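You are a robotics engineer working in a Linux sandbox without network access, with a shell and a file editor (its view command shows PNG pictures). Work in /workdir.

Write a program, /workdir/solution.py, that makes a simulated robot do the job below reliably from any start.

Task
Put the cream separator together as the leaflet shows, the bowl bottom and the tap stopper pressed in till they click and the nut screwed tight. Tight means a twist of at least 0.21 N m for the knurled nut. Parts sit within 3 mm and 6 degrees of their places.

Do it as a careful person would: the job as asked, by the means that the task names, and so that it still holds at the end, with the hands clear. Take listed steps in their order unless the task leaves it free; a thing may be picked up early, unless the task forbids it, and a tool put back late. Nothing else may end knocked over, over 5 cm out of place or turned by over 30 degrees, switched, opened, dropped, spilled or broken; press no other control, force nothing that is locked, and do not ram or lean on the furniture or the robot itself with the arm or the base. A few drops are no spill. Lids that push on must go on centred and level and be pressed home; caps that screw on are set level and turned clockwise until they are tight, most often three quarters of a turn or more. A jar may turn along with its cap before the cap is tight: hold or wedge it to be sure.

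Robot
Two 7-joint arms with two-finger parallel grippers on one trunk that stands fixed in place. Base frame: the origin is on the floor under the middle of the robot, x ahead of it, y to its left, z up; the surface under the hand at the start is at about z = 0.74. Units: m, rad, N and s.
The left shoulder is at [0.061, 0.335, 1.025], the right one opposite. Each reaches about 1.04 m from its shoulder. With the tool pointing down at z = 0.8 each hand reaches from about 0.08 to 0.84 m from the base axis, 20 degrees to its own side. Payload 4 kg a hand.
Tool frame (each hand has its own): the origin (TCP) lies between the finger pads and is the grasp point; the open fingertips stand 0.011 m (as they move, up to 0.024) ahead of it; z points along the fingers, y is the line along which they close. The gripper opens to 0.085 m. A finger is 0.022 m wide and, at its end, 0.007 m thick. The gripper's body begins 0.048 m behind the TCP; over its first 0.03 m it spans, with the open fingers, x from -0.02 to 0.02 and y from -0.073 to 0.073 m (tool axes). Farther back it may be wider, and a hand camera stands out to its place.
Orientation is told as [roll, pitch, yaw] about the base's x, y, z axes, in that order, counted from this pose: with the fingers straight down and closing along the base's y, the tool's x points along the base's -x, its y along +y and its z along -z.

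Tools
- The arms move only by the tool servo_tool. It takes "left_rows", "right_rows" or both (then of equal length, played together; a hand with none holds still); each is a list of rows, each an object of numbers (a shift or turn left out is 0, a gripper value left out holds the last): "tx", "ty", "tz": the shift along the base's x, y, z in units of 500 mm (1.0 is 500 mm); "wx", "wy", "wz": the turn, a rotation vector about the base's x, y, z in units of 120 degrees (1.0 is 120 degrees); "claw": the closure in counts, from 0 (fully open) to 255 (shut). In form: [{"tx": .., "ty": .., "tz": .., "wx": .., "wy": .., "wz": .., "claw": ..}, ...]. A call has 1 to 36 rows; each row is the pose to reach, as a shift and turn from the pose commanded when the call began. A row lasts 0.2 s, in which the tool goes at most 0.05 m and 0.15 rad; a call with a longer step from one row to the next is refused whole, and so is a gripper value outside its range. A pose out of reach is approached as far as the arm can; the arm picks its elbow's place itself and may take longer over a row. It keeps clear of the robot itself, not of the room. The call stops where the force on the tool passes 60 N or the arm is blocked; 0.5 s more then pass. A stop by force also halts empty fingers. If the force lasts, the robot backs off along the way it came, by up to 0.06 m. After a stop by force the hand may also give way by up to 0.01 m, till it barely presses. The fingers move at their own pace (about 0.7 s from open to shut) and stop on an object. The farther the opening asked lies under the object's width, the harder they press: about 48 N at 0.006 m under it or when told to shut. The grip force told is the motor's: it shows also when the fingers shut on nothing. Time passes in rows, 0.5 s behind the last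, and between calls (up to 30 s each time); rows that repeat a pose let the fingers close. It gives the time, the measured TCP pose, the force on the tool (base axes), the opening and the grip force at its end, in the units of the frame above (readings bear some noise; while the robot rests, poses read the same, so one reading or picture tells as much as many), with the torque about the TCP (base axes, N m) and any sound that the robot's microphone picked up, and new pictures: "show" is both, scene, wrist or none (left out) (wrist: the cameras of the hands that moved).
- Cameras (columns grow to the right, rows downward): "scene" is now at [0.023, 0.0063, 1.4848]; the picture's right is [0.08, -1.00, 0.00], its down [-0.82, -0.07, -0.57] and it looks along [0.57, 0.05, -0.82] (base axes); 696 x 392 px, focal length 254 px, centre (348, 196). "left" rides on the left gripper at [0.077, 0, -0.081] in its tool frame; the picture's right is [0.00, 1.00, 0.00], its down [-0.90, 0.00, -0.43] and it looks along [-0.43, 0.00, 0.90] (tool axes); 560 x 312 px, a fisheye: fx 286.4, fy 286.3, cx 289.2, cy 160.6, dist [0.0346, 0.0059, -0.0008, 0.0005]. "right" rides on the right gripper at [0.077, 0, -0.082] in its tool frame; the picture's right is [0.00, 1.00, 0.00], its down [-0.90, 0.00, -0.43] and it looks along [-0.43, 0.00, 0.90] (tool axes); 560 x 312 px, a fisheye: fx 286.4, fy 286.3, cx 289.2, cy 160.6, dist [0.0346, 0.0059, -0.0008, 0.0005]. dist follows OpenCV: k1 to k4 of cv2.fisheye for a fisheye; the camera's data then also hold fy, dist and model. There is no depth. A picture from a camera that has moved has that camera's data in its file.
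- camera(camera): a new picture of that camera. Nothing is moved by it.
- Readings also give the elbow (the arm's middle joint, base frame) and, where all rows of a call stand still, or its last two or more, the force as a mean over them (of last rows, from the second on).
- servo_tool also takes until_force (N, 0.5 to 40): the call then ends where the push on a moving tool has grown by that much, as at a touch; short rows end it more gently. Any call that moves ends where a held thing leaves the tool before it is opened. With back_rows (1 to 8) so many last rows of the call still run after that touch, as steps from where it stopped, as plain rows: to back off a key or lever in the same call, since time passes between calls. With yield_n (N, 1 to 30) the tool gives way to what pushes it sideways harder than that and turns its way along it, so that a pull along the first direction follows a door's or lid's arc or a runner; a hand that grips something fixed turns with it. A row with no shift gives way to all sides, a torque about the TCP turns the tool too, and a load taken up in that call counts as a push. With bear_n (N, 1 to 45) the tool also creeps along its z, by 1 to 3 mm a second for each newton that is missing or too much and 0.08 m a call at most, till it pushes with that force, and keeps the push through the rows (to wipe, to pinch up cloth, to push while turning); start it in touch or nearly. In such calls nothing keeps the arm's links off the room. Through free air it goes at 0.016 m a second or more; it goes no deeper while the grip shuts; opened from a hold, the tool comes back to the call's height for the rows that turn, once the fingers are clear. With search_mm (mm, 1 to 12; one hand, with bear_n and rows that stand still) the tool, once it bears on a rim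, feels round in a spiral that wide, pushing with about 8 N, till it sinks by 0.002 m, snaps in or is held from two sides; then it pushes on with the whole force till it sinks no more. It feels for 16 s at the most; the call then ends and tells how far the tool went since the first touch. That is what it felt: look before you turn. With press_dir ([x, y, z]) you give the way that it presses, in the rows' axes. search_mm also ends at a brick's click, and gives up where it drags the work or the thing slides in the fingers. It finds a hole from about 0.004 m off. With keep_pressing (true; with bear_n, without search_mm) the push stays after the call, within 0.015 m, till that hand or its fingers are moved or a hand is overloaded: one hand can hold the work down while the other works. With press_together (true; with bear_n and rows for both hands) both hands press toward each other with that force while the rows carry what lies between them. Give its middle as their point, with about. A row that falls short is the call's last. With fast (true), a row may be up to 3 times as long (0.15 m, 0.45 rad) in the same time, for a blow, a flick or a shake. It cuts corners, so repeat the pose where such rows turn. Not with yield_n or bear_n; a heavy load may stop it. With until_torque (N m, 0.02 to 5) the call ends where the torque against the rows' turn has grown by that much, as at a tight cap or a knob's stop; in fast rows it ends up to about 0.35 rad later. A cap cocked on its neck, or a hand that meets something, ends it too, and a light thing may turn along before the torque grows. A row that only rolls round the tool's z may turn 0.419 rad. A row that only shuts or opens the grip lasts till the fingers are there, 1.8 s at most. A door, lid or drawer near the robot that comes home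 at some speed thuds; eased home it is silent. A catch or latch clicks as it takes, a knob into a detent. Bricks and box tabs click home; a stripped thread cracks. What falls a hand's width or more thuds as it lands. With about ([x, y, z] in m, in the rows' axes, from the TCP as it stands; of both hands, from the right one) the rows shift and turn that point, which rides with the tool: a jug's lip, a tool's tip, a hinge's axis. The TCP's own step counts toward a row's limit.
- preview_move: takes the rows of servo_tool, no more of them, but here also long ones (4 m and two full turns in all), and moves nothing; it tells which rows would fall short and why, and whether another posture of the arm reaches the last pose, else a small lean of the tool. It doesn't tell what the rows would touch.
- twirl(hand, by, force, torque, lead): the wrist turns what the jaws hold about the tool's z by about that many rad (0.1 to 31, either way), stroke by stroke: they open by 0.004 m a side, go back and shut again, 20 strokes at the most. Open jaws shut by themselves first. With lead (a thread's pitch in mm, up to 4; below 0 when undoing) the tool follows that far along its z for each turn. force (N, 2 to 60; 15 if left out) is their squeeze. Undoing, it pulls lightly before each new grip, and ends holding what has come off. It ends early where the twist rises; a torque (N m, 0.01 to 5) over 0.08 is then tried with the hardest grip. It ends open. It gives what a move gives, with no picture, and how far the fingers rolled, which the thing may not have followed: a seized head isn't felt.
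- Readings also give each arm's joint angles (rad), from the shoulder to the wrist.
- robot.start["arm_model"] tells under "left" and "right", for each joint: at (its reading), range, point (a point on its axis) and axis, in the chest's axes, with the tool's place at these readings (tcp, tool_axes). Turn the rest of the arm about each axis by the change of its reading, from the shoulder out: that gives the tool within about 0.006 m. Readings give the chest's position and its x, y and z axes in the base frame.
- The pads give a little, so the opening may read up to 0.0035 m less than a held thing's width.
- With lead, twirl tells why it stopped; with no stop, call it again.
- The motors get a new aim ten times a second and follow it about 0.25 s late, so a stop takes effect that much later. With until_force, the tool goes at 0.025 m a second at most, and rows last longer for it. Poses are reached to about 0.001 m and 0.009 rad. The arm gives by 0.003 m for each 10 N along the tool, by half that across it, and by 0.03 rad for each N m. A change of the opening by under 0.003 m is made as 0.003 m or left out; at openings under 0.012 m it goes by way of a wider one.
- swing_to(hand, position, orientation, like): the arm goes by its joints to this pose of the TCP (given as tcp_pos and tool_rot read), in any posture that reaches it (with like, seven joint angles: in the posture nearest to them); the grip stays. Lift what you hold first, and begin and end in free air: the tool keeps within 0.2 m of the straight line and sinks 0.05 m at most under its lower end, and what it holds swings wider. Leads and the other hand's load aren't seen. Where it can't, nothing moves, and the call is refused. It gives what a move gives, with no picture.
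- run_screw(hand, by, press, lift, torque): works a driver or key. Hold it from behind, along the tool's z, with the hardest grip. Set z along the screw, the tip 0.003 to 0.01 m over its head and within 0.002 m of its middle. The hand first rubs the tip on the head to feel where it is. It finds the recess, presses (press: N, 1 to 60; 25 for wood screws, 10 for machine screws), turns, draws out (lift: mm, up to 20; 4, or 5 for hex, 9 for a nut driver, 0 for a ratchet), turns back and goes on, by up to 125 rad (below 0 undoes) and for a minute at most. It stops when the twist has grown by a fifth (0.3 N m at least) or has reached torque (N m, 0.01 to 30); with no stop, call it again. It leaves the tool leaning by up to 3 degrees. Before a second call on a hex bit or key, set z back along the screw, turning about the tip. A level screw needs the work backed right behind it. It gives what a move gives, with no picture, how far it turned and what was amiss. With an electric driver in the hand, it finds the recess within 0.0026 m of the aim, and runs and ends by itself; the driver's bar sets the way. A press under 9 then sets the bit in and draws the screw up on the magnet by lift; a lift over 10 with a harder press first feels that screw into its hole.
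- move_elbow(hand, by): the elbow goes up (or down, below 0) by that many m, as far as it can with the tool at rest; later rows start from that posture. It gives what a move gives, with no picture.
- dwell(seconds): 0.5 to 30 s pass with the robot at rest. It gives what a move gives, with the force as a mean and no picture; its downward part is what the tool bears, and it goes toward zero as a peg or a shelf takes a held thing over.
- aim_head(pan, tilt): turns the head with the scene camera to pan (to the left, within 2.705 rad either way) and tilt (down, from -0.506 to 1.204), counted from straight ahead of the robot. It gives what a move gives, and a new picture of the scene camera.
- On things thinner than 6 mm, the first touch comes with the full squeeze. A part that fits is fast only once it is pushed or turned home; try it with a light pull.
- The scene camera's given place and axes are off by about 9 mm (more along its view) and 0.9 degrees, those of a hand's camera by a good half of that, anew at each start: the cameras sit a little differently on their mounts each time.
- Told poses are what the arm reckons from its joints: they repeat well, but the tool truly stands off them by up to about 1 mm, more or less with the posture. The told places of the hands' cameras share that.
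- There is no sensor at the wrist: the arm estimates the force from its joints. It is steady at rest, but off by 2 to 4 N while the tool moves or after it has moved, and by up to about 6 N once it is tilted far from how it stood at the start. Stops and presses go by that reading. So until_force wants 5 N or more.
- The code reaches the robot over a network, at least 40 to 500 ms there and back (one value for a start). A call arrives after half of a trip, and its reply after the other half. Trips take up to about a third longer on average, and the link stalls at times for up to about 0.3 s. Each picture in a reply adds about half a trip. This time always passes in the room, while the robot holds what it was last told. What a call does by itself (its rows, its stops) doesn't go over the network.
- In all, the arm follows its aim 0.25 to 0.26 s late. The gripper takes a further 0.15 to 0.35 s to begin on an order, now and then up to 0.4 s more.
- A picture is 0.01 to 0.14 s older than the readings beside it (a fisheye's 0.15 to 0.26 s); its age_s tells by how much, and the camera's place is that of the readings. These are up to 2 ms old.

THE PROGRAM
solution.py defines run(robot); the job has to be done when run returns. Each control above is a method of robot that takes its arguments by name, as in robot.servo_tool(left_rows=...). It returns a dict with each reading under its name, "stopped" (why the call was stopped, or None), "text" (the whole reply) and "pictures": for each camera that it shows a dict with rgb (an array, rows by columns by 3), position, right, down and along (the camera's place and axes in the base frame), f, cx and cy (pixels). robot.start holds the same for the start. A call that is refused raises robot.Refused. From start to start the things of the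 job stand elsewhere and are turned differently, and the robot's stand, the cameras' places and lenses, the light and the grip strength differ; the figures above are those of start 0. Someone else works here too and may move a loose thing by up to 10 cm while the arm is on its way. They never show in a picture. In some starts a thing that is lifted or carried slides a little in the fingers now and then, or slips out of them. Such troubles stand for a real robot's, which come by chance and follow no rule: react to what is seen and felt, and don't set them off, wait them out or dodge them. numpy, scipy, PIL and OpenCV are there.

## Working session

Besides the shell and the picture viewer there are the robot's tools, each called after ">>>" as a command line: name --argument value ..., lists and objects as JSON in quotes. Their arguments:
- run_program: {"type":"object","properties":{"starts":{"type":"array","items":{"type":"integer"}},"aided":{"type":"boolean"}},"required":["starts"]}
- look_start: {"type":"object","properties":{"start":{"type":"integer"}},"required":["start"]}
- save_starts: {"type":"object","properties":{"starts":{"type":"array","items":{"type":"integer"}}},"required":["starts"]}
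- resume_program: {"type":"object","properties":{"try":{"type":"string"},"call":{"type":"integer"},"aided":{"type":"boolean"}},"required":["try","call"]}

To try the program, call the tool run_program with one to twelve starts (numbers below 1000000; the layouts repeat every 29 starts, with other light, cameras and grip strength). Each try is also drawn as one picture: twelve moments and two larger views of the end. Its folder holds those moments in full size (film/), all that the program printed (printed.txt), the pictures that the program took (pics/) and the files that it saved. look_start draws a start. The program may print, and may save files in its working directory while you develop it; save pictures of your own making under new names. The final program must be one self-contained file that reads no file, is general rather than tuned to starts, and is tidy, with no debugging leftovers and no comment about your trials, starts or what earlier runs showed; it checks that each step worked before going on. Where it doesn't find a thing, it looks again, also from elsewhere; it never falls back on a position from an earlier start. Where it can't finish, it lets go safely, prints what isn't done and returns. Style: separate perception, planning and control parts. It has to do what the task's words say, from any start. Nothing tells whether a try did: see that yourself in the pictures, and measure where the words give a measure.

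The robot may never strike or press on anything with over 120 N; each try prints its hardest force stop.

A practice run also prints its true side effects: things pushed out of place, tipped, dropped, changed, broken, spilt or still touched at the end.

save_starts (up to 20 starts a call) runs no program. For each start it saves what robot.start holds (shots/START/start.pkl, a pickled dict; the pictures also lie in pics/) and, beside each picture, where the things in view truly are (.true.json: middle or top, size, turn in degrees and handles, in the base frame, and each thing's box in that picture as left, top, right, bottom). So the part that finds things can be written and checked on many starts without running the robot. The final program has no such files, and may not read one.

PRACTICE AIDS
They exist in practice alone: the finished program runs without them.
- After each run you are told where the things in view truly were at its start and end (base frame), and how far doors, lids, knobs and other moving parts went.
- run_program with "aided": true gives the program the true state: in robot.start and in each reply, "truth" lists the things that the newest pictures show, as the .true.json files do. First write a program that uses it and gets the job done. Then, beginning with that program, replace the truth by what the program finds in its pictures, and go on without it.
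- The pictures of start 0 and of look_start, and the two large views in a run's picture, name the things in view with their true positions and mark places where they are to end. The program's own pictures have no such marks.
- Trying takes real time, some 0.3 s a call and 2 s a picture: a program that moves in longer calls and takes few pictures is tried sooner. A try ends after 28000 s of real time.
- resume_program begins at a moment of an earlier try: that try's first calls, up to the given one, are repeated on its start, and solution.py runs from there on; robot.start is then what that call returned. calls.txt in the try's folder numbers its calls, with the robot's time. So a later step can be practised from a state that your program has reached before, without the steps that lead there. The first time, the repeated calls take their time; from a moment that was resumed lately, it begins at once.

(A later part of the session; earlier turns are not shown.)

```bash
cd /workdir; cat src/f_planning.py
```

```text
# ======================================================================================
# Planning: grips, free room and ways
# ======================================================================================

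@dataclass(frozen=True)
class Grip:
    """A way to take a part, in millimetres and degrees.

    The pads close across the part's axis (radius 0) or on its wall. The point at `height` lies
    `depth` behind the fingertips. With a `band` of heights, the fingertips stop short of its far end,
    and what they cover of it is centred. The fingers lean from the part's axis, about the line
    along which they close, by one of `leans`.
    """

    radius: float
    height: float
    depth: float
    width: float
    opening: float
    leans: tuple
    band: tuple = None
    squeeze: float = 7.0
    cost: float = 0.0

    @property
    def closed(self):
        """The opening that is asked for to hold the part, in metres."""
        return max(self.width - self.squeeze, 0) * MM

    def holds(self, gap):
        """Whether an opening of the closed fingers shows that the part is between them."""
        return self.closed + 0.35 * (self.width * MM - self.closed) < gap < (self.width + 6) * MM

    def tool(self, lean):
        """The tool's pose in the part's frame."""
        R = turn_y(lean * DEG) @ TOOL_DOWN
        tips = np.array([0, self.radius, self.height]) + self.depth * R[:, 2]
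        if self.band:
            pad = np.mgrid[-11:11.1:0.5, 0:1, -PAD_LENGTH / MM:0.1:0.5].reshape(3, -1).T @ R.T
            heights, (low, high) = tips[2] + pad[:, 2], self.band
            rise = max(low - heights.min(), 0) if abs(lean) <= 90 else min(high - heights.max(), 0)
            tips += (-tips[0] - pad[np.abs(heights + rise - (low + high) / 2) <= (high - low) / 2, 0].mean(), 0, rise)
        return Pose(tips * MM - fingertip(self.width * MM) * R[:, 2], R)


@dataclass(frozen=True)
class Part:
    """What the job needs to know about a kind of part, in millimetres and degrees.

    `seat` is its height over the table when in place, `proud` how much higher it rests before it is
    pressed or screwed home, `drop` how far it may slide down by itself, and `spout` its heading on
    the base. It is put there with a lean of at most `most_lean`; some leans have an extra cost.
    """

    seat: float
    grips: tuple
    most_lean: float = 50
    lean_costs: tuple = ()
    drop: float = 0.0
    spout: float = 0.0
    proud: float = 0.0


SIDEWAYS = (60, 75, 90, 105)
UPENDED = (120, 130, 140, 160, 180)


def wall_grips(radius, width, band, opening, leans=(0, 12, 24, 36, 48, 60), **options):
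    height = band[leans[0] > 90]
    return tuple(Grip(side * radius, height, 5, width, opening, leans, band, **options) for side in (-1, 1))


def skirt_grips(depth):
    return wall_grips(52.3, 3.5, (0, depth), 14, UPENDED, cost=1)


PARTS = {
    "bowl bottom": Part(92, (Grip(0, 42, 12, 14, 32, (50, 58, 66, 74, 82, 90, 100, 111, 125, 140)),
                             Grip(0, 58, 9, 14, 32, (40, 50, 58, 66, 74, 82, 90, 100, 111, 125), cost=0.3),
                             Grip(0, 72, 12, 14, 32, (0, 15, 30), cost=0.3),
                             Grip(0, 76, 8, 14, 28, (45, *SIDEWAYS, 120), cost=1.5),
                             Grip(0, 5, 6, 74, 85, (105, *UPENDED), cost=2)), most_lean=91, proud=7),
    "rubber ring": Part(102, wall_grips(33.3, 5.4, (0.6, 5.6), 15, (0, 24, 36, 42, 48, 55, 62)), drop=5),
    "milk distributor": Part(106, (Grip(0, 38, 12, 21, 40, (0, 10, 20, 30, 40, 50, *SIDEWAYS)),
                                     Grip(0, 42, 6, 21, 36, (0, 20, 40, *SIDEWAYS, 120), cost=0.5),
                                     Grip(0, 1, 4.5, 54, 66, (105, *UPENDED), squeeze=5, cost=1))),
    "cone disc": Part(111, (Grip(0, 1, 4.5, 56, 68, (0, 8, 16, 24, *SIDEWAYS, *UPENDED), squeeze=5),
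                            Grip(0, 1, 4.5, 56, 64, (0, 15, 30, 45), (-0.3, 2), squeeze=5, cost=0.6)), drop=18),
    "necked disc": Part(135, (Grip(0, 22, 5, 28.7, 44, (0, 10, 20, 30, 45), (16.5, 28.4)),
                              Grip(0, 27, 5, 28.7, 44, SIDEWAYS, cost=1),
                              Grip(0, 1, 4.5, 56, 68, (*SIDEWAYS, *UPENDED), squeeze=5, cost=1))),
    "bowl hood": Part(107, (Grip(0, 55, 5, 39, 56, (0, 10, 20, 30, 40), (49, 61.5)),
                            Grip(0, 58, 6, 39, 56, SIDEWAYS, cost=1),
                            Grip(0, 14, 10, 72, 85, (0, 30, *SIDEWAYS, *UPENDED), cost=1.5))),
    "knurled nut": Part(168.5, (Grip(0, 6.5, 5, 32, 46, (0, 3, 6, 9, 24, 36, 48, 132, 140, 160, 180), (1.6, 11.4)),
                                Grip(0, 6.5, 6, 32, 46, (*SIDEWAYS, 120))),
                        most_lean=9, lean_costs=((3, 1.2), (6, 2.4), (9, 3.6)), proud=9),
    "skim milk spout": Part(90.5, (*wall_grips(56.9, 3.7, (55, 67.6), 14), *skirt_grips(5.5),
                                   *wall_grips(54.7, 7.8, (0, 24), 18, UPENDED)), spout=180),
    "cream spout": Part(152.3, (*wall_grips(56.8, 3.7, (19, 35.4), 15), *skirt_grips(5.5)), spout=235),
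    "float chamber": Part(181.5, (*wall_grips(57.3, 3, (29.5, 39.2), 15), *skirt_grips(5.5))),
    "milk float": Part(193, (Grip(0, 20, 4, 12.6, 30, (0, 10, 20, 30, 38, 46, 55), (16, 24.2)),
                             Grip(0, 7, 5, 50, 64, (0, 15, 30), (1.6, 12), cost=1),
                             Grip(0, 6, 5, 50, 64, (*SIDEWAYS, *UPENDED), cost=1)), drop=12),
    "milk tank": Part(214, (*wall_grips(86, 3, (62, 92.5), 18), *skirt_grips(3.4))),
    "tap stopper": Part(224, (Grip(0, 96, 8, 25.5, 40, (0, 15, 30, 40, 50, 58, 66, 76, 90, 105)),
                              Grip(0, 96, 3, 25.5, 40, (40, 50, 58, 66, 76, 90, 105, 120), cost=0.3),
                              *(Grip(0, height, 3, 12, 26, (70, 90, 110, 130, 160, 180), cost=2) for height in (25, 60))),
                        most_lean=67, lean_costs=((30, 2), (40, 2), (50, 2)), proud=7),
}

FINE_TURNS = [Pose(R=turn_z(angle)) for angle in np.arange(0, 360, 3) * DEG]
TURNS = FINE_TURNS[::5]
BODY_SHAPE = Shape(HAND_BODY)
FOREARM_SHAPE = Shape([rod(WHITE, 48, (0, 0, z), (0, 0, z + 30)) for z in range(-30, 300, 30)])
AMPLE = 8 * MM
STANDOFF = 45 * MM
MOST_DROP = 40 * MM
DETOUR_COST = 4.0


@lru_cache(maxsize=None)
def finger_shapes(gap_mm):
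    return Shape(finger_pads(gap_mm * MM)), Shape(finger_links(gap_mm * MM))


class Obstacles:
    """The table and some things on it, made ready for many checks of distance."""

    def __init__(self, things):
        self.things = list(things)
        self.hulls = [thing.pose.place(thing.shape.hull) for thing in self.things]
        self.low = np.reshape([hull.min(0) for hull in self.hulls], (-1, 3))
        self.high = np.reshape([hull.max(0) for hull in self.hulls], (-1, 3))

    def room(self, shape, pose, limit=AMPLE):
        """The distance of a shape at a pose from the nearest obstacle (below 0 in overlap), up to a limit."""
        points = pose.place(shape.hull)
        low, high = points.min(0), points.max(0)
        room, reach = min(limit, low[2] - TABLE), max(limit, 0)
        for k in np.nonzero(((self.low < high + reach) & (self.high > low - reach)).all(1))[0]:
            thing = self.things[k]
            for solid, local in ((thing.shape, thing.pose.local(points)), (shape, pose.local(self.hulls[k]))):
                near = ((local > solid.low - reach) & (local < solid.high + reach)).all(1)
                if near.any():
                    room = min(room, solid.distance(local[near]).min())
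        return room

    def hand_room(self, kinematics, pose, gap, limit=AMPLE):
        """How much room the hand and forearm have beyond the least that each piece of them needs."""
        pads, links = finger_shapes(round(gap / MM))
        room = limit
        for shape, need in ((BODY_SHAPE, 6 * MM), (pads, 0.5 * MM), (links, 2 * MM), (FOREARM_SHAPE, 25 * MM)):
            if room > -3 * MM:
                at = kinematics.forearm(pose) if shape is FOREARM_SHAPE else pose
                room = self.room(shape, at, room + need) - need
        return room


def upright_frame(thing):
    """The thing's pose, turned about its own axis so that its y is level, if its shape allows that."""
    pose = thing.pose
    return Pose(pose.p, turn_z(heading(pose.axis)) @ turn_y(pose.tilt)) if thing.shape.symmetric else pose


def change(shape, before, after):
    """The least motion that takes a shape from one pose to another."""
    R = turn(swing(before.axis, after.axis)) @ before.R if shape.symmetric else after.R
    return Pose(after.p, R) @ before.inverse()


def resting_pose(shape, R):
    """The pose of a turned shape that rests on the table, with its centre over the base frame's origin."""
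    return Pose([*-(R @ shape.centre)[:2], TABLE - (shape.hull @ R[2]).min()], R)


@dataclass
class Stop:
    """Where the tool takes or leaves a part (with the part's pose), and the way back from there."""

    tool: Pose
    part: Pose
    way: np.ndarray
    cost: float
    drop: float = 0.0


@dataclass
class Transfer:
    hand: str
    grip: Grip
    pick: Stop
    place: Stop
    cost: float
    final: bool = True


class Planner:
    """Chooses hands, grips and ways among the things that are known."""

    def __init__(self, kinematics, things, shunned):
        self.kinematics, self.things, self.shunned = kinematics, things, shunned

    def obstacles(self, *left_out):
        return Obstacles(thing for thing in self.things if thing not in left_out)

    def ease(self, hand, tools):
        """The cost of tool poses: the arm's strain, the tool's tilt, reaching across, and past trouble."""
        kinematics = self.kinematics[hand]
        p, R = np.array([tool.p for tool in tools]), np.array([tool.R for tool in tools])
        tilt = np.arccos(np.clip(-R[:, 2, 2], -1, 1))
        across = np.maximum(-np.sign(kinematics.shoulder[1]) * p[:, 1], 0)
        spin = kinematics.upright_posture(p, R)[0][:, 6]
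        trouble = sum(2 * np.exp(-((p - pose.p) ** 2).sum(1) / 0.1 ** 2 - ((R - pose.R) ** 2).sum((1, 2)) / 0.3)
                      for side, pose in self.shunned if side == hand)
        return (kinematics.strain(p, R) + 0.8 * tilt ** 2 + 3 * R[:, 2, 1] ** 2 + (across / 0.15) ** 2 + trouble
                + 0.08 * spin ** 2 + np.where((across > 0.25) | (tilt > 92 * DEG), np.inf, 0))

    def stop(self, hand, thing, grip, part, tool, obstacles, most_drop=0.0, straight_up=False):
        """Checks the room for taking or leaving the thing at a pose. Returns None if there is too little."""
        kinematics, opening = self.kinematics[hand], grip.opening * MM
        drop = 0.0
        while (room := min(obstacles.hand_room(kinematics, tool.raised(drop), gap)
                           for gap in (grip.width * MM, opening))) <= 0:
            drop += max(1.5 * MM, 0.1 * MM - room)
            if drop > most_drop:
                return None
        itself = Obstacles([thing.at(part.raised(drop))])
        snug = min(obstacles.room(thing.shape, part), 0) - MM
        up = unit(UP - tool.R[:, 1] * tool.R[2, 1])
        for extra, way in ((0, up), (0.3, -tool.axis))[:1 if straight_up else 2]:
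            least = room
            for back in (0.0, 0.012, 0.026, STANDOFF):
                away = tool.raised(drop).shifted(back * way)
                for near in (itself, obstacles):
                    least = min(least, near.hand_room(kinematics, away, opening) + 2 * MM)
                if least <= 2 * MM * (room > 2 * MM) or obstacles.room(thing.shape, part.shifted(back * way)) < snug:
                    break
            else:
                if np.isfinite(kinematics.strain(away.p, away.R)):
                    crowding = 1.0 * (1 - min(least / (4 * MM), 1)) ** 2 + 0.3 * (1 - least / AMPLE)
                    return Stop(tool, part, way, extra + crowding * (drop == 0) + drop / 0.02, drop)
        return None

    def best_stop(self, hand, thing, grip, parts, tools, ease, obstacles, bound, **options):
        best = None
        for k in np.argsort(ease):
            if ease[k] >= (min(best.cost - 0.15 - best.drop / 0.02, bound) if best else bound):
                break
            stop = self.stop(hand, thing, grip, parts[k], tools[k], obstacles, **options)
            if stop:
                stop.cost += ease[k]
                best = stop if best is None or stop.cost < best.cost else best
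        return best

    def grasps(self, part):
        """Every hand, grip and lean for a part, with the tool's pose in the part's frame."""
        for grip in part.grips:
            for lean in sorted({sign * lean for lean in grip.leans for sign in (-1, 1)} - {-180}):
                yield from ((hand, grip, lean, grip.tool(lean)) for hand in HANDS)

    def to_seat(self, thing, seat, bound=14.0, moved=None):
        """The best hand and grip for bringing the thing to its seat, or None if none costs under the bound."""
        part, start = PARTS[thing.name], upright_frame(thing)
        obstacles = self.obstacles(thing, moved)
        spins, azimuths = (TURNS, TURNS[:1]) if thing.shape.symmetric else (TURNS[:1], TURNS)
        picks, places = [start @ spin for spin in spins], [seat @ spin for spin in spins]
        options = []
        for (hand, grip, lean, held), azimuth in itertools.product(self.grasps(part), azimuths):
            if abs(lean) <= part.most_lean:
                tools = [[pose @ azimuth @ held for pose in poses] for poses in (picks, places)]
                ease = [self.ease(hand, poses) for poses in tools]
                ease[1] += dict(part.lean_costs).get(abs(lean), 0)
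                options.append((grip.cost + ease[0].min() + ease[1].min(), hand, grip, tools, ease))
        best = None
        for least, hand, grip, tools, ease in sorted(options, key=lambda option: option[0]):
            if least >= bound:
                break
            place = self.best_stop(hand, thing, grip, places, tools[1], ease[1], obstacles,
                                   bound - grip.cost - ease[0].min(), most_drop=part.drop * MM, straight_up=True)
            pick = place and self.best_stop(hand, thing, grip, picks, tools[0], ease[0], obstacles,
                                            bound - grip.cost - place.cost)
            if pick and grip.cost + pick.cost + place.cost < bound:
                best = Transfer(hand, grip, pick, place, grip.cost + pick.cost + place.cost)
                bound = best.cost - 0.2
        return best

    def free_places(self, thing, region, count=4):
        """Clear spots on the table, well apart, the handiest first."""
        taken, places = (~region).astype(np.uint8), []
        for other in self.things:
            if other is not thing:
                cells = np.array(cell_of(other.pose.place(other.shape.hull))[::-1], np.int32).T
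                cv2.fillConvexPoly(taken, cv2.convexHull(np.ascontiguousarray(cells)), 1)
        room = cv2.distanceTransform(1 - taken, cv2.DIST_L2, 3) * CELL - thing.shape.radius
        reach = np.min([np.linalg.norm(GRID - k.shoulder[:2], axis=2) for k in self.kinematics.values()], axis=0)
        worth = (np.minimum(room, 0.08) - 0.6 * np.maximum(np.abs(reach - 0.5) - 0.08, 0)
                 - 0.1 * np.linalg.norm(GRID - thing.centre[:2], axis=2))
        worth[room < 0.012] = -np.inf
        while len(places) < count and np.isfinite(worth.max()):
            places.append(GRID.reshape(-1, 2)[worth.argmax()])
            worth[near_cells(places[-1], 0.12)] = -np.inf
        return places

    def settings(self, hand, thing, grip, held, places):
        """Poses of a part and of the tool that holds it, with costs, for leaving the part at some places.

        It is left as it usually rests, or so tilted that it falls into that attitude, or else as it lies now.
        One that is left lying is best taken again if its top points toward the nearer shoulder.
        """
        rest = RESTING_TILTS[thing.name][0] if thing.name == "tap stopper" else 0
        tilts = {**{rest + tilt: 2 * (tilt / 45) ** 2 for tilt in (0, 15, 30, 45, 55)}, round(thing.pose.tilt / DEG): 6}
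        tilts[rest] = 0
        square = turn_z(np.pi / 2 - heading(held.R[:, 1]))
        hand_points = np.vstack([BODY_SHAPE.hull, finger_shapes(grip.opening)[1].hull])
        parts, tools, costs = [], [], []
        for (tilt, cost), sign in itertools.product(tilts.items(), (-1, 1)):
            part = resting_pose(thing.shape, turn_y(sign * tilt * DEG) @ square)
            tool = part @ held
            drop = max(0, TABLE + 6 * MM - tool.place(hand_points)[:, 2].min())
            if drop < MOST_DROP and tool.axis[2] < 0.05:
                for (k, place), spin in itertools.product(enumerate(places), TURNS[::2]):
                    move = Pose([*place, 0], spin.R)
                    home = self.kinematics["left" if place[1] > 0 else "right"].shoulder[:2] - place
                    askew = 1 - np.cos(heading(spin.R @ part.axis) - heading(home))
                    parts.append(move @ part)
                    tools.append(move @ tool)
                    costs.append(cost + drop / 0.03 + 0.3 * k + 2 * askew * (60 < tilt < 150))
        return parts, tools, self.ease(hand, tools) + costs if tools else np.array([np.inf])

    def set_down(self, hand, thing, grip, held, places, bound=20.0):
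        """The best stop for leaving a thing, which is held in a given way, at one of some free places."""
        return self.best_stop(hand, thing, grip, *self.settings(hand, thing, grip, held, places),
                              self.obstacles(thing), bound, most_drop=MOST_DROP, straight_up=True)

    def to_table(self, thing, region, bound=20.0, spins=TURNS):
        """The best hand and grip for moving the thing to a free place and righting it, or None."""
        start, obstacles, places = upright_frame(thing), self.obstacles(thing), self.free_places(thing, region)
        options, best = [], None
        for hand, grip, _, held in self.grasps(PARTS[thing.name]):
            tools = [start @ spin @ held for spin in spins]
            ease = self.ease(hand, tools)
            if ease.min() < bound:
                rest = grip.cost + self.settings(hand, thing, grip, held, places)[2].min()
                options.append((ease.min() + rest, rest, hand, grip, tools, ease))
        for least, rest, hand, grip, tools, ease in sorted(options, key=lambda option: option[0]):
            if least >= bound:
                break
            pick = self.best_stop(hand, thing, grip, [start] * len(tools), tools, ease, obstacles, bound - rest)
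            place = pick and self.set_down(hand, thing, grip, start.inverse() @ pick.tool, places,
                                           bound - grip.cost - pick.cost)
            if place and grip.cost + pick.cost + place.cost < bound:
                best = Transfer(hand, grip, pick, place, grip.cost + pick.cost + place.cost, final=False)
                bound = best.cost - 0.2
        return best

    def next_transfer(self, thing, seat, region):
        """Brings the thing to its seat or, if that is too awkward, to where it can be taken better."""
        direct = self.to_seat(thing, seat)
        if not direct:
            return self.to_table(thing, region) or self.to_table(thing, region, spins=FINE_TURNS)
        spare = direct.cost - DETOUR_COST
        first = spare > 0 and self.to_table(thing, region, spare)
        worthwhile = first and self.to_seat(thing.at(first.place.part), seat, spare - first.cost, moved=thing)
        return first if worthwhile else direct

    def press(self, point):
        """A hand, and a pose in which its shut fingertips rest on a point, as upright as the arm allows."""
        obstacles, choices = self.obstacles(), []
        for hand, side, lean in itertools.product(HANDS, range(0, 360, 30), range(-30, 31, 5)):
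            R = tool_axes(side * DEG, lean * DEG)
            tool = Pose(point - R @ (-np.clip(lean / 20, -1, 1) * 9 * MM, 0, fingertip(0)), R)
            cost = self.ease(hand, [tool, tool.raised(STANDOFF)]).mean() + 0.15 * abs(lean)
            choices.append((cost, hand, tool))
        for cost, hand, tool in sorted(choices, key=lambda choice: choice[0]):
            if np.isfinite(cost) and obstacles.hand_room(self.kinematics[hand], tool.raised(0.012), 0.0) > 0:
                return hand, tool
        return None, None

    def hover(self, shape, target):
        """How far over its target a part is well clear of all that it has to go onto or into."""
        obstacles = self.obstacles()
        for height in np.arange(0.12, 0.014, -0.004):
            if obstacles.room(shape, target.raised(height), 0.011) < 0.01:
                break
        return height + 0.004

    def viewpoints(self, hand, mount, thing, distance, earlier):
        """Tool poses that have the thing in view at about a distance, each with a cost."""
        obstacles, centre = self.obstacles(), thing.centre
        points = thing.pose.place(thing.shape.skin[::len(thing.shape.skin) // 30 + 1])
        poses = [Pose(centre - R @ (0.015, 0, ahead + 0.4 * thing.shape.radius), R)
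                 for side, lean in itertools.product(range(0, 360, 30), (-10, 10, 30))
                 for R in [tool_axes(side * DEG, lean * DEG)] for ahead in (distance, distance + 0.08)]
        sights = unit([(pose @ mount).p - centre for pose in poses])
        costs = self.ease(hand, poses) + np.tile((0, 1.5), len(poses) // 2)
        for view in earlier:
            costs += 3 * np.exp(-((sights - unit(view.camera.p - centre)) ** 2).sum(1) / 0.4 ** 2)
        choices = []
        for k in np.argsort(costs):
            if np.isfinite(costs[k]) and len(choices) < 8 and obstacles.hand_room(
                    self.kinematics[hand], poses[k], MAX_GAP, 0.021) > 0.02:
                eye = (poses[k] @ mount).p
                hidden = hidden_by([other for other in self.things if other is not thing], points, eye)
                choices.append((costs[k] + 4 * hidden.mean(), poses[k]))
        return choices

    def ways(self, hand, start, goal):
        """Ways from one tool pose to another, the lowest first: up, across and down."""
        kinematics, low, high = self.kinematics[hand], *sorted((start.p[2], goal.p[2]))
        for height in sorted({*(low + np.arange(0, 0.5, 0.03)), high}):
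            a, b = (kinematics.eased(pose, height) if height > pose.p[2] else pose for pose in (start, goal))
            up = [*glide(start, a, 0.025), a] if a is not start else []
            down = [b, *glide(b, goal, 0.02)] if b is not goal else []
            yield [*up, *glide(a, b), *down]
            yield [*up, *kinematics.sweep(a, b), *down]
            for share in (0.5, 0.1, 0.9) if height >= high else ():
                middle = a.p + share * (b.p - a.p)
                easy = kinematics.within_reach(Pose(middle, tool_axes(heading(middle - kinematics.shoulder), 20 * DEG)),
                                               0.66)
                yield [*up, *kinematics.sweep(a, easy), *kinematics.sweep(easy, b), *down]

    def route(self, hand, start, goal, gap, held=None):
        """The lowest way with room from one tool pose to another, or None.

        The pose of a held thing is given in the tool's frame. Near the two ends, as little room will
        do as there is at the end itself.
        """
        kinematics, obstacles, limit = self.kinematics[hand], self.obstacles(), 0.03

        def rooms(pose):
            return np.array([obstacles.hand_room(kinematics, pose, gap, limit),
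                             obstacles.room(held.shape, pose @ held.pose, limit) if held else limit])

        def need(pose):
            return np.minimum(margin, np.min([room - 2 * MM + widening * max(np.hypot(*(pose.p - end.p)[:2]) - 0.01, 0)
                                              for end, room in ends], axis=0))

        def is_clear(path):
            found = np.zeros((len(path), 2))
            for k in np.argsort(np.abs(np.arange(len(path)) - len(path) // 2) % 4, kind="stable"):
                found[k] = rooms(path[k])
                if (found[k] < need(path[k])).any():
                    return False
            between = (pose for k, (a, b) in enumerate(zip(path, path[1:])) if found[k:k + 2].min() < limit - MM
                       for pose in glide(a, b, 8 * MM, 0.05)[:-1])
            return all((rooms(pose) >= 0.7 * need(pose) - MM).all() for pose in between)

        def way_out(end):
            """The poses that lead sideways from an end to where the way up is free."""
            for distance, angle in [(0, 0), *itertools.product((0.025, 0.05, 0.08, 0.12), range(0, 360, 30))]:
                aside = [end, *glide(end, end.shifted(distance * level(angle * DEG)), 0.015)]
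                path = aside + glide(aside[-1], kinematics.eased(aside[-1], end.p[2] + 0.12), 0.025)
                if kinematics.can_follow(path) and is_clear(path):
                    return aside
            return [end]

        ends = [(end, rooms(end)) for end in (start, goal)]
        for margin, widening, dodge in ((0.02, 0.15, False), (0.008, 0.04, False), (0.005, 0.03, True), (0, 0, True)):
            first, last = (way_out(end) if dodge else [end] for end in (start, goal))
            for middle in self.ways(hand, first[-1], last[-1]):
                path = [*first, *middle, *last[-2::-1]]
                if kinematics.can_follow(path) and is_clear(path):
                    return path[1:]
        return None
```

```bash
cd /workdir; cat src/h_job.py
```

```text
# ======================================================================================
# The job
# ======================================================================================

STEPS = ("bowl bottom", "rubber ring", "milk distributor", *["cone disc"] * 6, "necked disc", "bowl hood",
         "knurled nut", "skim milk spout", "cream spout", "float chamber", "milk float", "milk tank", "tap stopper")
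CLICKING = ("bowl bottom", "tap stopper")
ATTEMPTS = 14
DISC_PITCH = 4 * MM
TOUCH = 8.0
NUT_TORQUE = 0.35
NUT_LEAD = 1.2 * MM
TALLEST_PART = 0.1


class Setback(Exception):
    """A step did not go as meant; it can be tried again."""


@dataclass
class Load:
    """A part in the fingers, with its pose in the tool's frame and the plan for it."""

    arm: Arm
    plan: Transfer
    grasped: Thing
    held: Thing
    setbacks: int = 0

    @property
    def thing(self):
        return self.held.at(self.arm.pose @ self.held.pose)


class Job:
    def __init__(self, robot):
        self.rig = Rig(robot)
        self.arms = self.rig.arms
        self.scene = self.active = self.load = None
        self.spindle, self.shunned, self.surveys = {}, [], 0

    @property
    def planner(self):
        return Planner({hand: arm.kinematics for hand, arm in self.arms.items()}, self.scene.things, self.shunned)

    def setback(self, what, arm, pose):
        """A setback that later plans keep away from the tool pose for."""
        self.shunned.append((arm.hand, pose))
        return Setback(what)

    # ---------------------------------------------------------------- getting about

    def go(self, arm, goal, gap=None):
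        """Takes the arm, and what it holds, to a pose by a way with room. An empty hand feels its way down."""
        self.use(arm)
        if arm.twisted and goal is not arm.parking:
            self.park(arm)
        held = self.load and self.load.held
        path = self.planner.route(arm.hand, arm.aim, goal, max(arm.gap, gap or 0), held)
        if path is None:
            raise self.setback("no way has enough room", arm, goal)
        free = len(path)
        while not held and free and path[free - 1].p[2] < TABLE + TALLEST_PART + fingertip(0):
            free -= 1
        if arm.follow(path[:free], gap) and arm.follow(path[free:], gap, until_force=2 * TOUCH):
            return
        if held:
            self.check_grip()
        arm.move(arm.kinematics.eased(arm.aim, arm.aim.p[2] + STANDOFF), step=0.02)
        raise self.setback("the arm was stopped on its way", arm, goal)

    def park(self, arm):
        """Takes the arm aside and puts its elbow up again."""
        self.go(arm, arm.parking)
        arm.swing_to(arm.parking)

    def use(self, arm):
        """Only one arm is over the table at a time."""
        if self.active not in (None, arm):
            self.park(self.active)
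        self.active = arm

    # ---------------------------------------------------------------- looking

    def survey(self, arm):
        """Pictures of the arm's half of the table from high above, each time from a little elsewhere."""
        views, shift = [], (0, 0.04, -0.04)[self.surveys // 2 % 3]
        for x, y, lean in ((0.52, 0.42, 20), (0.76, 0.42, 28), (0.76, 0.12, 28), (0.52, 0.12, 20)):
            R = tool_axes(0, lean * DEG)
            eye = np.array([x - abs(shift), (y + shift) * arm.side, TABLE + 0.46])
            arm.move(Pose(eye - R @ arm.mount.p, R))
            views.append(arm.look())
        arm.move(arm.parking)
        self.surveys += 1
        return views

    def calibrate(self, arm, base):
        """Looks at the base from all around to learn where the hand's camera sits. Returns the base as seen."""
        top, views = base.pose.p + 0.096 * UP, []
        outward = heading(top - arm.kinematics.shoulder)
        above = arm.kinematics.within_reach(Pose(top + 0.25 * UP, tool_axes(outward, 10 * DEG)))
        arm.move(above)
        for side, lean, ahead in ((0, 25, 0.11), (75, 15, 0.09), (130, -15, 0.09), (0, 10, 0.07), (-75, 15, 0.09),
                                  (-130, -15, 0.09)):
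            R = turn(level(outward - np.pi / 2) * 12 * DEG * (side != 0)) @ tool_axes(outward + side * DEG, lean * DEG)
            arm.move(arm.kinematics.within_reach(Pose(top - ahead * R[:, 2], R)), MAX_GAP if side else 0.03)
            views.append(arm.look())
        arm.move(above)
        arm.move(arm.parking)
        base = base.at(base.pose)
        calibrate(arm.mount, views, [base], [stiffness((0.02, 0.02, 0.5 * MM), (0.002, 0.002, 0.1))], views[:2])
        return judge(base, views, ())

    def take_stock(self):
        """Finds the base, calibrates both cameras on it, and notes where everything lies."""
        for arm in self.arms.values():
            arm.move(arm.aim.raised(max(0.0, TABLE + 0.38 - arm.aim.p[2])))
            arm.swing_to(arm.parking) or arm.move(arm.parking)
        for _ in range(3):
            views = [view for arm in self.arms.values() for view in self.survey(arm)]
            base = find_fixture("base", views, np.arange(0, 360, 10) * DEG)
            print(f"  base stencil {base.score:.2f}")
            if base.score < SURE:
                continue
            left, right = (self.calibrate(self.arms[hand], base) for hand in HANDS)
            print(f"  base seen {left.score:.2f} {right.score:.2f} {(left.pose.p - right.pose.p) / MM}")
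            if min(left.score, right.score) > 0.6 * SURE and np.linalg.norm(left.pose.p - right.pose.p) < 6 * MM:
                break
        else:
            raise Setback("the base could not be found")
        for view in views:
            vars(view).pop("open_mask", None)
        self.spindle = {"left": left.pose.p[:2], "right": right.pose.p[:2]}
        base.pose = Pose([*(left.pose.p + right.pose.p)[:2] / 2, TABLE],
                         turn_z(heading(left.pose.R[:, 0] + right.pose.R[:, 0])))
        self.scene = Scene(base, views)

    def inspect(self, thing, views, count, distance=0.14, loyalty=0.7):
        """Adds pictures of the thing, from sides that the views lack, till there are so many."""
        while len(views) < count:
            choices = [(cost + (3 if views else loyalty) * (arm is not self.active), arm, pose)
                       for arm in self.arms.values()
                       for cost, pose in self.planner.viewpoints(arm.hand, arm.mount, thing, distance, views)]
            if not choices:
                raise Setback(f"the {thing.name} is out of the cameras' reach")
            _, arm, pose = min(choices, key=lambda choice: choice[0])
            self.go(arm, pose, MAX_GAP)
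            views.append(arm.look())
        return views

    def places_to_search(self, name, last_seen):
        """Takes pictures of ever wider places. Yields them, each time with a region and a kind of ground."""
        scene = self.scene
        if last_seen is not None:
            spot = Thing(name, SHAPES[name], Pose([*last_seen[:2], TABLE + 0.03]))
            views = self.inspect(spot, [], 3, 0.28)
            for thing in [thing for thing in scene.loose if np.linalg.norm(thing.centre - spot.centre) < 0.2]:
                scene.confirm(thing, views, views)
            yield views, OpenGround, scene.table & near_cells(last_seen, 0.22)
            yield views, Ledges, near_cells(last_seen, 0.16)
        views = []
        for arm in self.arms.values():
            self.go(arm, arm.parking, MAX_GAP)
            views += self.survey(arm)
        yield views, OpenGround, scene.table
        yield views, Ledges, scene.table
        for angle in np.arange(45, 360, 90) * DEG:
            foot = scene.base.pose.p + 0.07 * level(angle)
            views = self.inspect(Thing(name, SHAPES[name], Pose(foot)), [], 2, 0.18)
            for ground in (OpenGround, Ledges):
                yield views, ground, near_cells(foot, 0.08)

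    def look_for(self, name, last_seen=None):
        """Searches for a part till a close look bears it out, and returns it; or else None."""
        scene = self.scene
        if last_seen is not None and name == self.due and np.linalg.norm((last_seen - scene.base.pose.p)[:2]) < 0.1:
            expected = Thing(name, SHAPES[name], self.seat(name))
            views = self.inspect(expected, [], 2, 0.1)
            found = fit_seated(expected, views, scene.around(expected))
            if scene.bears_out(found, views):
                return found
        for views, ground, region in self.places_to_search(name, last_seen):
            found = scene.search(name, views, ground, region, RESTING_TILTS[name])
            if not found or found.score < PLAIN:
                found = scene.search(name, views, ground, region, all_tilts(name))
            if found and found.score > 0.7 * SURE:
                views = self.inspect(found, [], 2)
                found = fit_fallen(found, views, scene.around(found))
                if scene.bears_out(found, views):
                    return found
        return None

    def check_around(self, thing, views):
        """Brings the thing and its neighbours up to date with the last of the views."""
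        for other in list(self.scene.loose):
            if np.linalg.norm(other.centre - thing.centre) < other.shape.radius + thing.shape.radius + 0.04:
                self.scene.confirm(other, views, views[-1:])
        if self.scene.missing:
            raise self.setback(f"the {self.scene.missing[0].name} is not where it was", self.active, self.active.aim)

    # ---------------------------------------------------------------- taking and putting

    @property
    def due(self):
        return STEPS[len(self.scene.mounted)]

    def seat(self, name, hand=None):
        """Where the part belongs, as one hand or both have measured it."""
        base, part = self.scene.base.pose, PARTS[name]
        height = part.seat * MM + DISC_PITCH * sum(thing.name == name for thing in self.scene.mounted)
        return Pose([*self.spindle.get(hand, base.p[:2]), TABLE + height], turn_z(base.yaw + part.spout * DEG))

    def sits(self, thing, proud=0.0):
        """Whether the thing is on its seat, or no more than so many millimetres proud of it."""
        seat = self.seat(thing.name)
        off, turned = (thing.pose.p - seat.p) / MM, 0 if thing.shape.symmetric else wrap(thing.pose.yaw - seat.yaw)
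        return (np.hypot(*off[:2]) < 2.7 and -2.7 < off[2] < 2.7 + proud and thing.pose.tilt < 5 * DEG
                and abs(turned) < 4 * DEG)

    def take(self, thing):
        """Has a close look at the thing, plans its transfer, grips it and lifts it."""
        scene = self.scene
        views = self.inspect(thing, [], 1 + (thing.pose.tilt > 3 * DEG))
        self.check_around(thing, views)
        plan = self.planner.next_transfer(thing, self.seat(thing.name), scene.table)
        if not plan:
            raise self.setback(f"no grip on the {thing.name} has room", self.active, self.active.aim)
        arm, grip, way, planned = self.arms[plan.hand], plan.grip, plan.pick.way, thing.pose
        self.go(arm, plan.pick.tool.shifted(STANDOFF * way), grip.opening * MM)
        self.check_around(thing, [*views, arm.look()])
        tool = change(thing.shape, planned, thing.pose) @ plan.pick.tool
        if rows_between(tool, plan.pick.tool, 5 * MM) > 1:
            raise Setback(f"the {thing.name} lies otherwise than planned for")
        near, back = tool.shifted(0.6 * STANDOFF * way), tool.shifted(STANDOFF * way)
        if not arm.follow(glide(arm.aim, near) + glide(near, tool, 0.01), until_force=TOUCH + 2):
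            arm.move(back)
            raise self.setback(f"the fingers met something on the way to the {thing.name}", arm, tool)
        arm.grip(grip.closed)
        scene.loose.remove(thing)
        if not grip.holds(arm.gap):
            arm.grip(grip.opening * MM)
            arm.move(back)
            scene.missing.append(thing)
            scene.misses.append(thing)
            raise self.setback(f"the fingers did not close on the {thing.name}", arm, tool)
        grasped = thing.at(arm.pose.inverse() @ thing.pose)
        self.load = Load(arm, plan, grasped, grasped)
        arm.move(back, step=0.015)
        self.check_load()

    def check_grip(self):
        """Makes sure that the part is still between the fingers."""
        load = self.load
        load.arm.rest()
        if not load.plan.grip.holds(load.arm.gap):
            self.scene.missing.append(load.thing)
            self.load = None
            raise Setback(f"the {load.held.name} slipped out of the fingers")

    def check_load(self):
        """Sees how the part sits in the fingers now."""
        load = self.load
        view = load.arm.look()
        if not load.plan.grip.holds(load.arm.gap):
            self.check_grip()
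        found, slid = fit_held(load.grasped, view, self.scene.around(load.thing))
        if found.score > CHANCE:
            load.held, load.grasped = found, found if slid else load.grasped

    def tool_for(self, target, near):
        """The tool pose, close to a given one, with which the held part is at the target."""
        held = self.load.held
        return change(held.shape, near @ held.pose, target) @ near

    def set_aside(self):
        """Changes the plan for the held part: it goes to a free place on the table."""
        load, planner = self.load, self.planner
        places = planner.free_places(load.thing, self.scene.table)
        stop = planner.set_down(load.arm.hand, load.thing, load.plan.grip, load.held.pose.inverse(), places)
        load.plan.place, load.plan.final = stop or load.plan.pick, False

    def put(self):
        """Brings the held part over its target, lowers it there and lets go. Returns the part."""
        load = self.load
        arm, plan, name = load.arm, load.plan, load.held.name
        target = self.seat(name, arm.hand) if plan.final else plan.place.part
        hover = max(self.planner.hover(load.held.shape, target), plan.place.drop + 0.012)
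        self.go(arm, self.tool_for(target, plan.place.tool).raised(hover))
        self.check_load()
        tool = self.tool_for(target, plan.place.tool)
        arm.move(tool.raised(hover), step=0.01)
        self.lower(tool, target, hover)
        if plan.final and name == "knurled nut":
            self.screw_tight()
        thing, self.load = load.held.at(target), None
        arm.grip(plan.grip.opening * MM)
        self.scene.loose.append(thing)
        arm.move(arm.aim.shifted(STANDOFF * plan.place.way), step=0.015)
        return thing

    def let_go(self):
        """Lowers the held part just where it is till it rests, and leaves it there. Returns the part."""
        load = self.load
        arm, start = load.arm, load.arm.aim
        arm.move(start.raised(TABLE - start.p[2]), step=0.01, until_force=TOUCH)
        thing, self.load = load.thing, None
        arm.grip(load.plan.grip.opening * MM)
        self.scene.loose.append(thing)
        arm.move(start, step=0.015)
        return thing

    def lower(self, tool, target, hover):
        """Lowers the held part till it rests. If it catches on the way to its seat, it feels for the way in."""
        load = self.load
        arm, drop = load.arm, load.plan.place.drop
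        enough = max(drop, PARTS[load.held.name].proud * MM) + 2 * MM
        for feel in (True, False):
            arm.move(arm.aim.raised(tool.p[2] + (drop or -4 * MM) - arm.aim.p[2]), step=0.006, until_force=TOUCH)
            if not load.plan.grip.holds(arm.gap):
                self.check_grip()
            print(f"  {load.held.name}: rests {(load.thing.pose.p[2] - target.p[2]) / MM:.1f} mm over its place")
            if load.thing.pose.p[2] - target.p[2] < enough or not load.plan.final:
                return
            if feel:
                arm.bear(TOUCH, search_mm=4)
        arm.move(arm.aim.raised(tool.p[2] + hover - arm.aim.p[2]), step=0.01, until_force=25)
        raise self.setback(f"the {load.held.name} caught on its way down", arm, tool)

    # ---------------------------------------------------------------- making fast

    def screw_tight(self):
        """Starts the nut on its thread under a light push, and turns it down till it is tight."""
        arm = self.load.arm
        arm.bear(TOUCH)
        for _ in range(6):
            self.rig.fastened = arm.twirl(25, NUT_TORQUE, NUT_LEAD)
            print(f"  twirled: {(self.load.thing.pose.p[2] - self.seat('knurled nut').p[2]) / MM:.1f} {self.rig.fastened}")
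            if self.rig.fastened:
                return

    def press_home(self, thing):
        """Presses on top of the part with shut fingers, harder and harder, till it clicks."""
        hand, tool = self.planner.press(thing.pose.place(thing.shape.high[2] * UP))
        if not hand:
            raise Setback(f"the top of the {thing.name} is out of reach")
        arm = self.arms[hand]
        self.go(arm, tool.raised(0.025))
        arm.grip(0.0)
        arm.move(tool.raised(-0.012), step=0.005, until_force=TOUCH)
        for force in (20, 32, 45):
            if not self.rig.fastened:
                arm.bear(force, rows=8)
                print(f"  pressed {force}: {(arm.pose.p[2] - tool.p[2]) / MM:.1f} {self.rig.fastened}")
        if not self.rig.fastened:
            arm.move(arm.aim.raised(-0.018), step=0.002)
        arm.move(tool.raised(STANDOFF), step=0.015)

    # ---------------------------------------------------------------- the steps

    def check_seat(self, thing, views, proud=0.0):
        """Looks whether the part sits on its seat, if need be from more sides, and notes its pose."""
        expected, others = thing.at(self.seat(thing.name)), self.scene.around(thing)
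        for count in (2, 4):
            found = fit_seated(expected, self.inspect(thing, views, count, 0.1), others)
            print(f"  {thing.name}: seen at {(found.pose.p - expected.pose.p) / MM} tilt {found.pose.tilt / DEG:.1f} "
                  f"yaw {wrap(found.pose.yaw - expected.pose.yaw) / DEG * (not thing.shape.symmetric):.1f} score {found.score:.2f}")
            if found.score > SURE and self.sits(found, proud):
                break
        thing.pose = found.pose
        return found.score > 0.7 * SURE and self.sits(found, proud)

    def seat_lost(self, thing):
        self.scene.lose(thing)
        return Setback(f"the {thing.name} does not sit right")

    def check_top(self):
        """Makes sure that the part mounted last still sits, or else counts it as loose again."""
        scene = self.scene
        if scene.mounted and not PARTS[scene.mounted[-1].name].proud:
            thing = scene.mounted.pop()
            scene.loose.append(thing)
            if not self.check_seat(thing, []):
                raise self.seat_lost(thing)
            self.count_in(thing)

    def count_in(self, thing):
        self.scene.loose.remove(thing)
        self.scene.mounted.append(thing.at(self.seat(thing.name)))

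    def next_part(self):
        """Finds what is missing, and returns the loose part of the kind that is due, nearest to its seat."""
        scene = self.scene
        while scene.missing:
            thing = scene.missing[-1]
            found = self.look_for(thing.name, thing.centre)
            scene.missing.remove(thing)
            scene.loose += [found] * bool(found)
        if not any(thing.name == self.due for thing in scene.loose):
            if not (found := self.look_for(self.due)):
                raise Setback(f"the {self.due} is nowhere to be seen")
            scene.loose.append(found)
        return min((thing for thing in scene.loose if thing.name == self.due),
                   key=lambda thing: np.linalg.norm(thing.centre - self.seat(self.due).p))

    def attempt(self):
        """One try at the step that is due, from wherever the last one left off."""
        name, views = self.due, []
        proud = PARTS[name].proud
        if not self.load:
            thing = self.next_part()
            if name == "knurled nut" and not self.rig.fastened or not self.sits(thing, proud):
                self.take(thing)
        if load := self.load:
            if load.setbacks >= 4:
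                return self.scene.lose(self.let_go())
            if load.setbacks >= 2:
                self.set_aside()
            thing = self.put()
            if not load.plan.final:
                self.scene.lose(thing)
                self.shunned.append((load.arm.hand, load.plan.pick.tool))
                return self.check_top() if load.setbacks >= 2 else None
            views.append(load.arm.look())
        if name in CLICKING and not self.rig.fastened:
            if not self.check_seat(thing, views, proud):
                raise self.seat_lost(thing)
            self.press_home(thing)
            views = []
        if proud and not self.rig.fastened:
            self.take(thing)
            raise Setback(f"the {name} is not fast")
        if not self.check_seat(thing, views):
            if not proud:
                raise self.seat_lost(thing)
            print(f"The {name} is fast, but could not be seen to sit right.")
        self.count_in(thing)
        self.rig.fastened = False

    def step(self):
        """Tries the step that is due till it is done. Tells whether it is."""
        goal = len(self.scene.mounted) + 1
        for _ in range(ATTEMPTS):
            try:
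                self.attempt()
            except (Setback, self.rig.robot.Refused) as setback:
                print(f"Step {len(self.scene.mounted) + 1}: {setback}.")
                if self.load:
                    self.load.setbacks += 1
            if len(self.scene.mounted) == goal:
                return True
        return False

    def finish(self):
        """Leaves what is still held, takes the hands clear, and tells what is not done."""
        if self.load:
            with suppress(Setback):
                self.set_aside()
                self.put()
        if self.load:
            self.let_go()
        if arm := self.active:
            try:
                self.go(arm, arm.parking)
            except Setback:
                arm.move(arm.kinematics.eased(arm.aim, arm.parking.p[2]), until_force=2 * TOUCH)
        undone = STEPS[len(self.scene.mounted) if self.scene else 0:]
        print(f"Not mounted: {', '.join(undone)}." if undone else "The separator is assembled.")


def run(robot):
    job = Job(robot)
    try:
        job.take_stock()
        while len(job.scene.mounted) < len(STEPS) and job.step():
            pass
    except (Setback, robot.Refused) as setback:
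        print(f"Cannot begin: {setback}.")
    job.finish()
```

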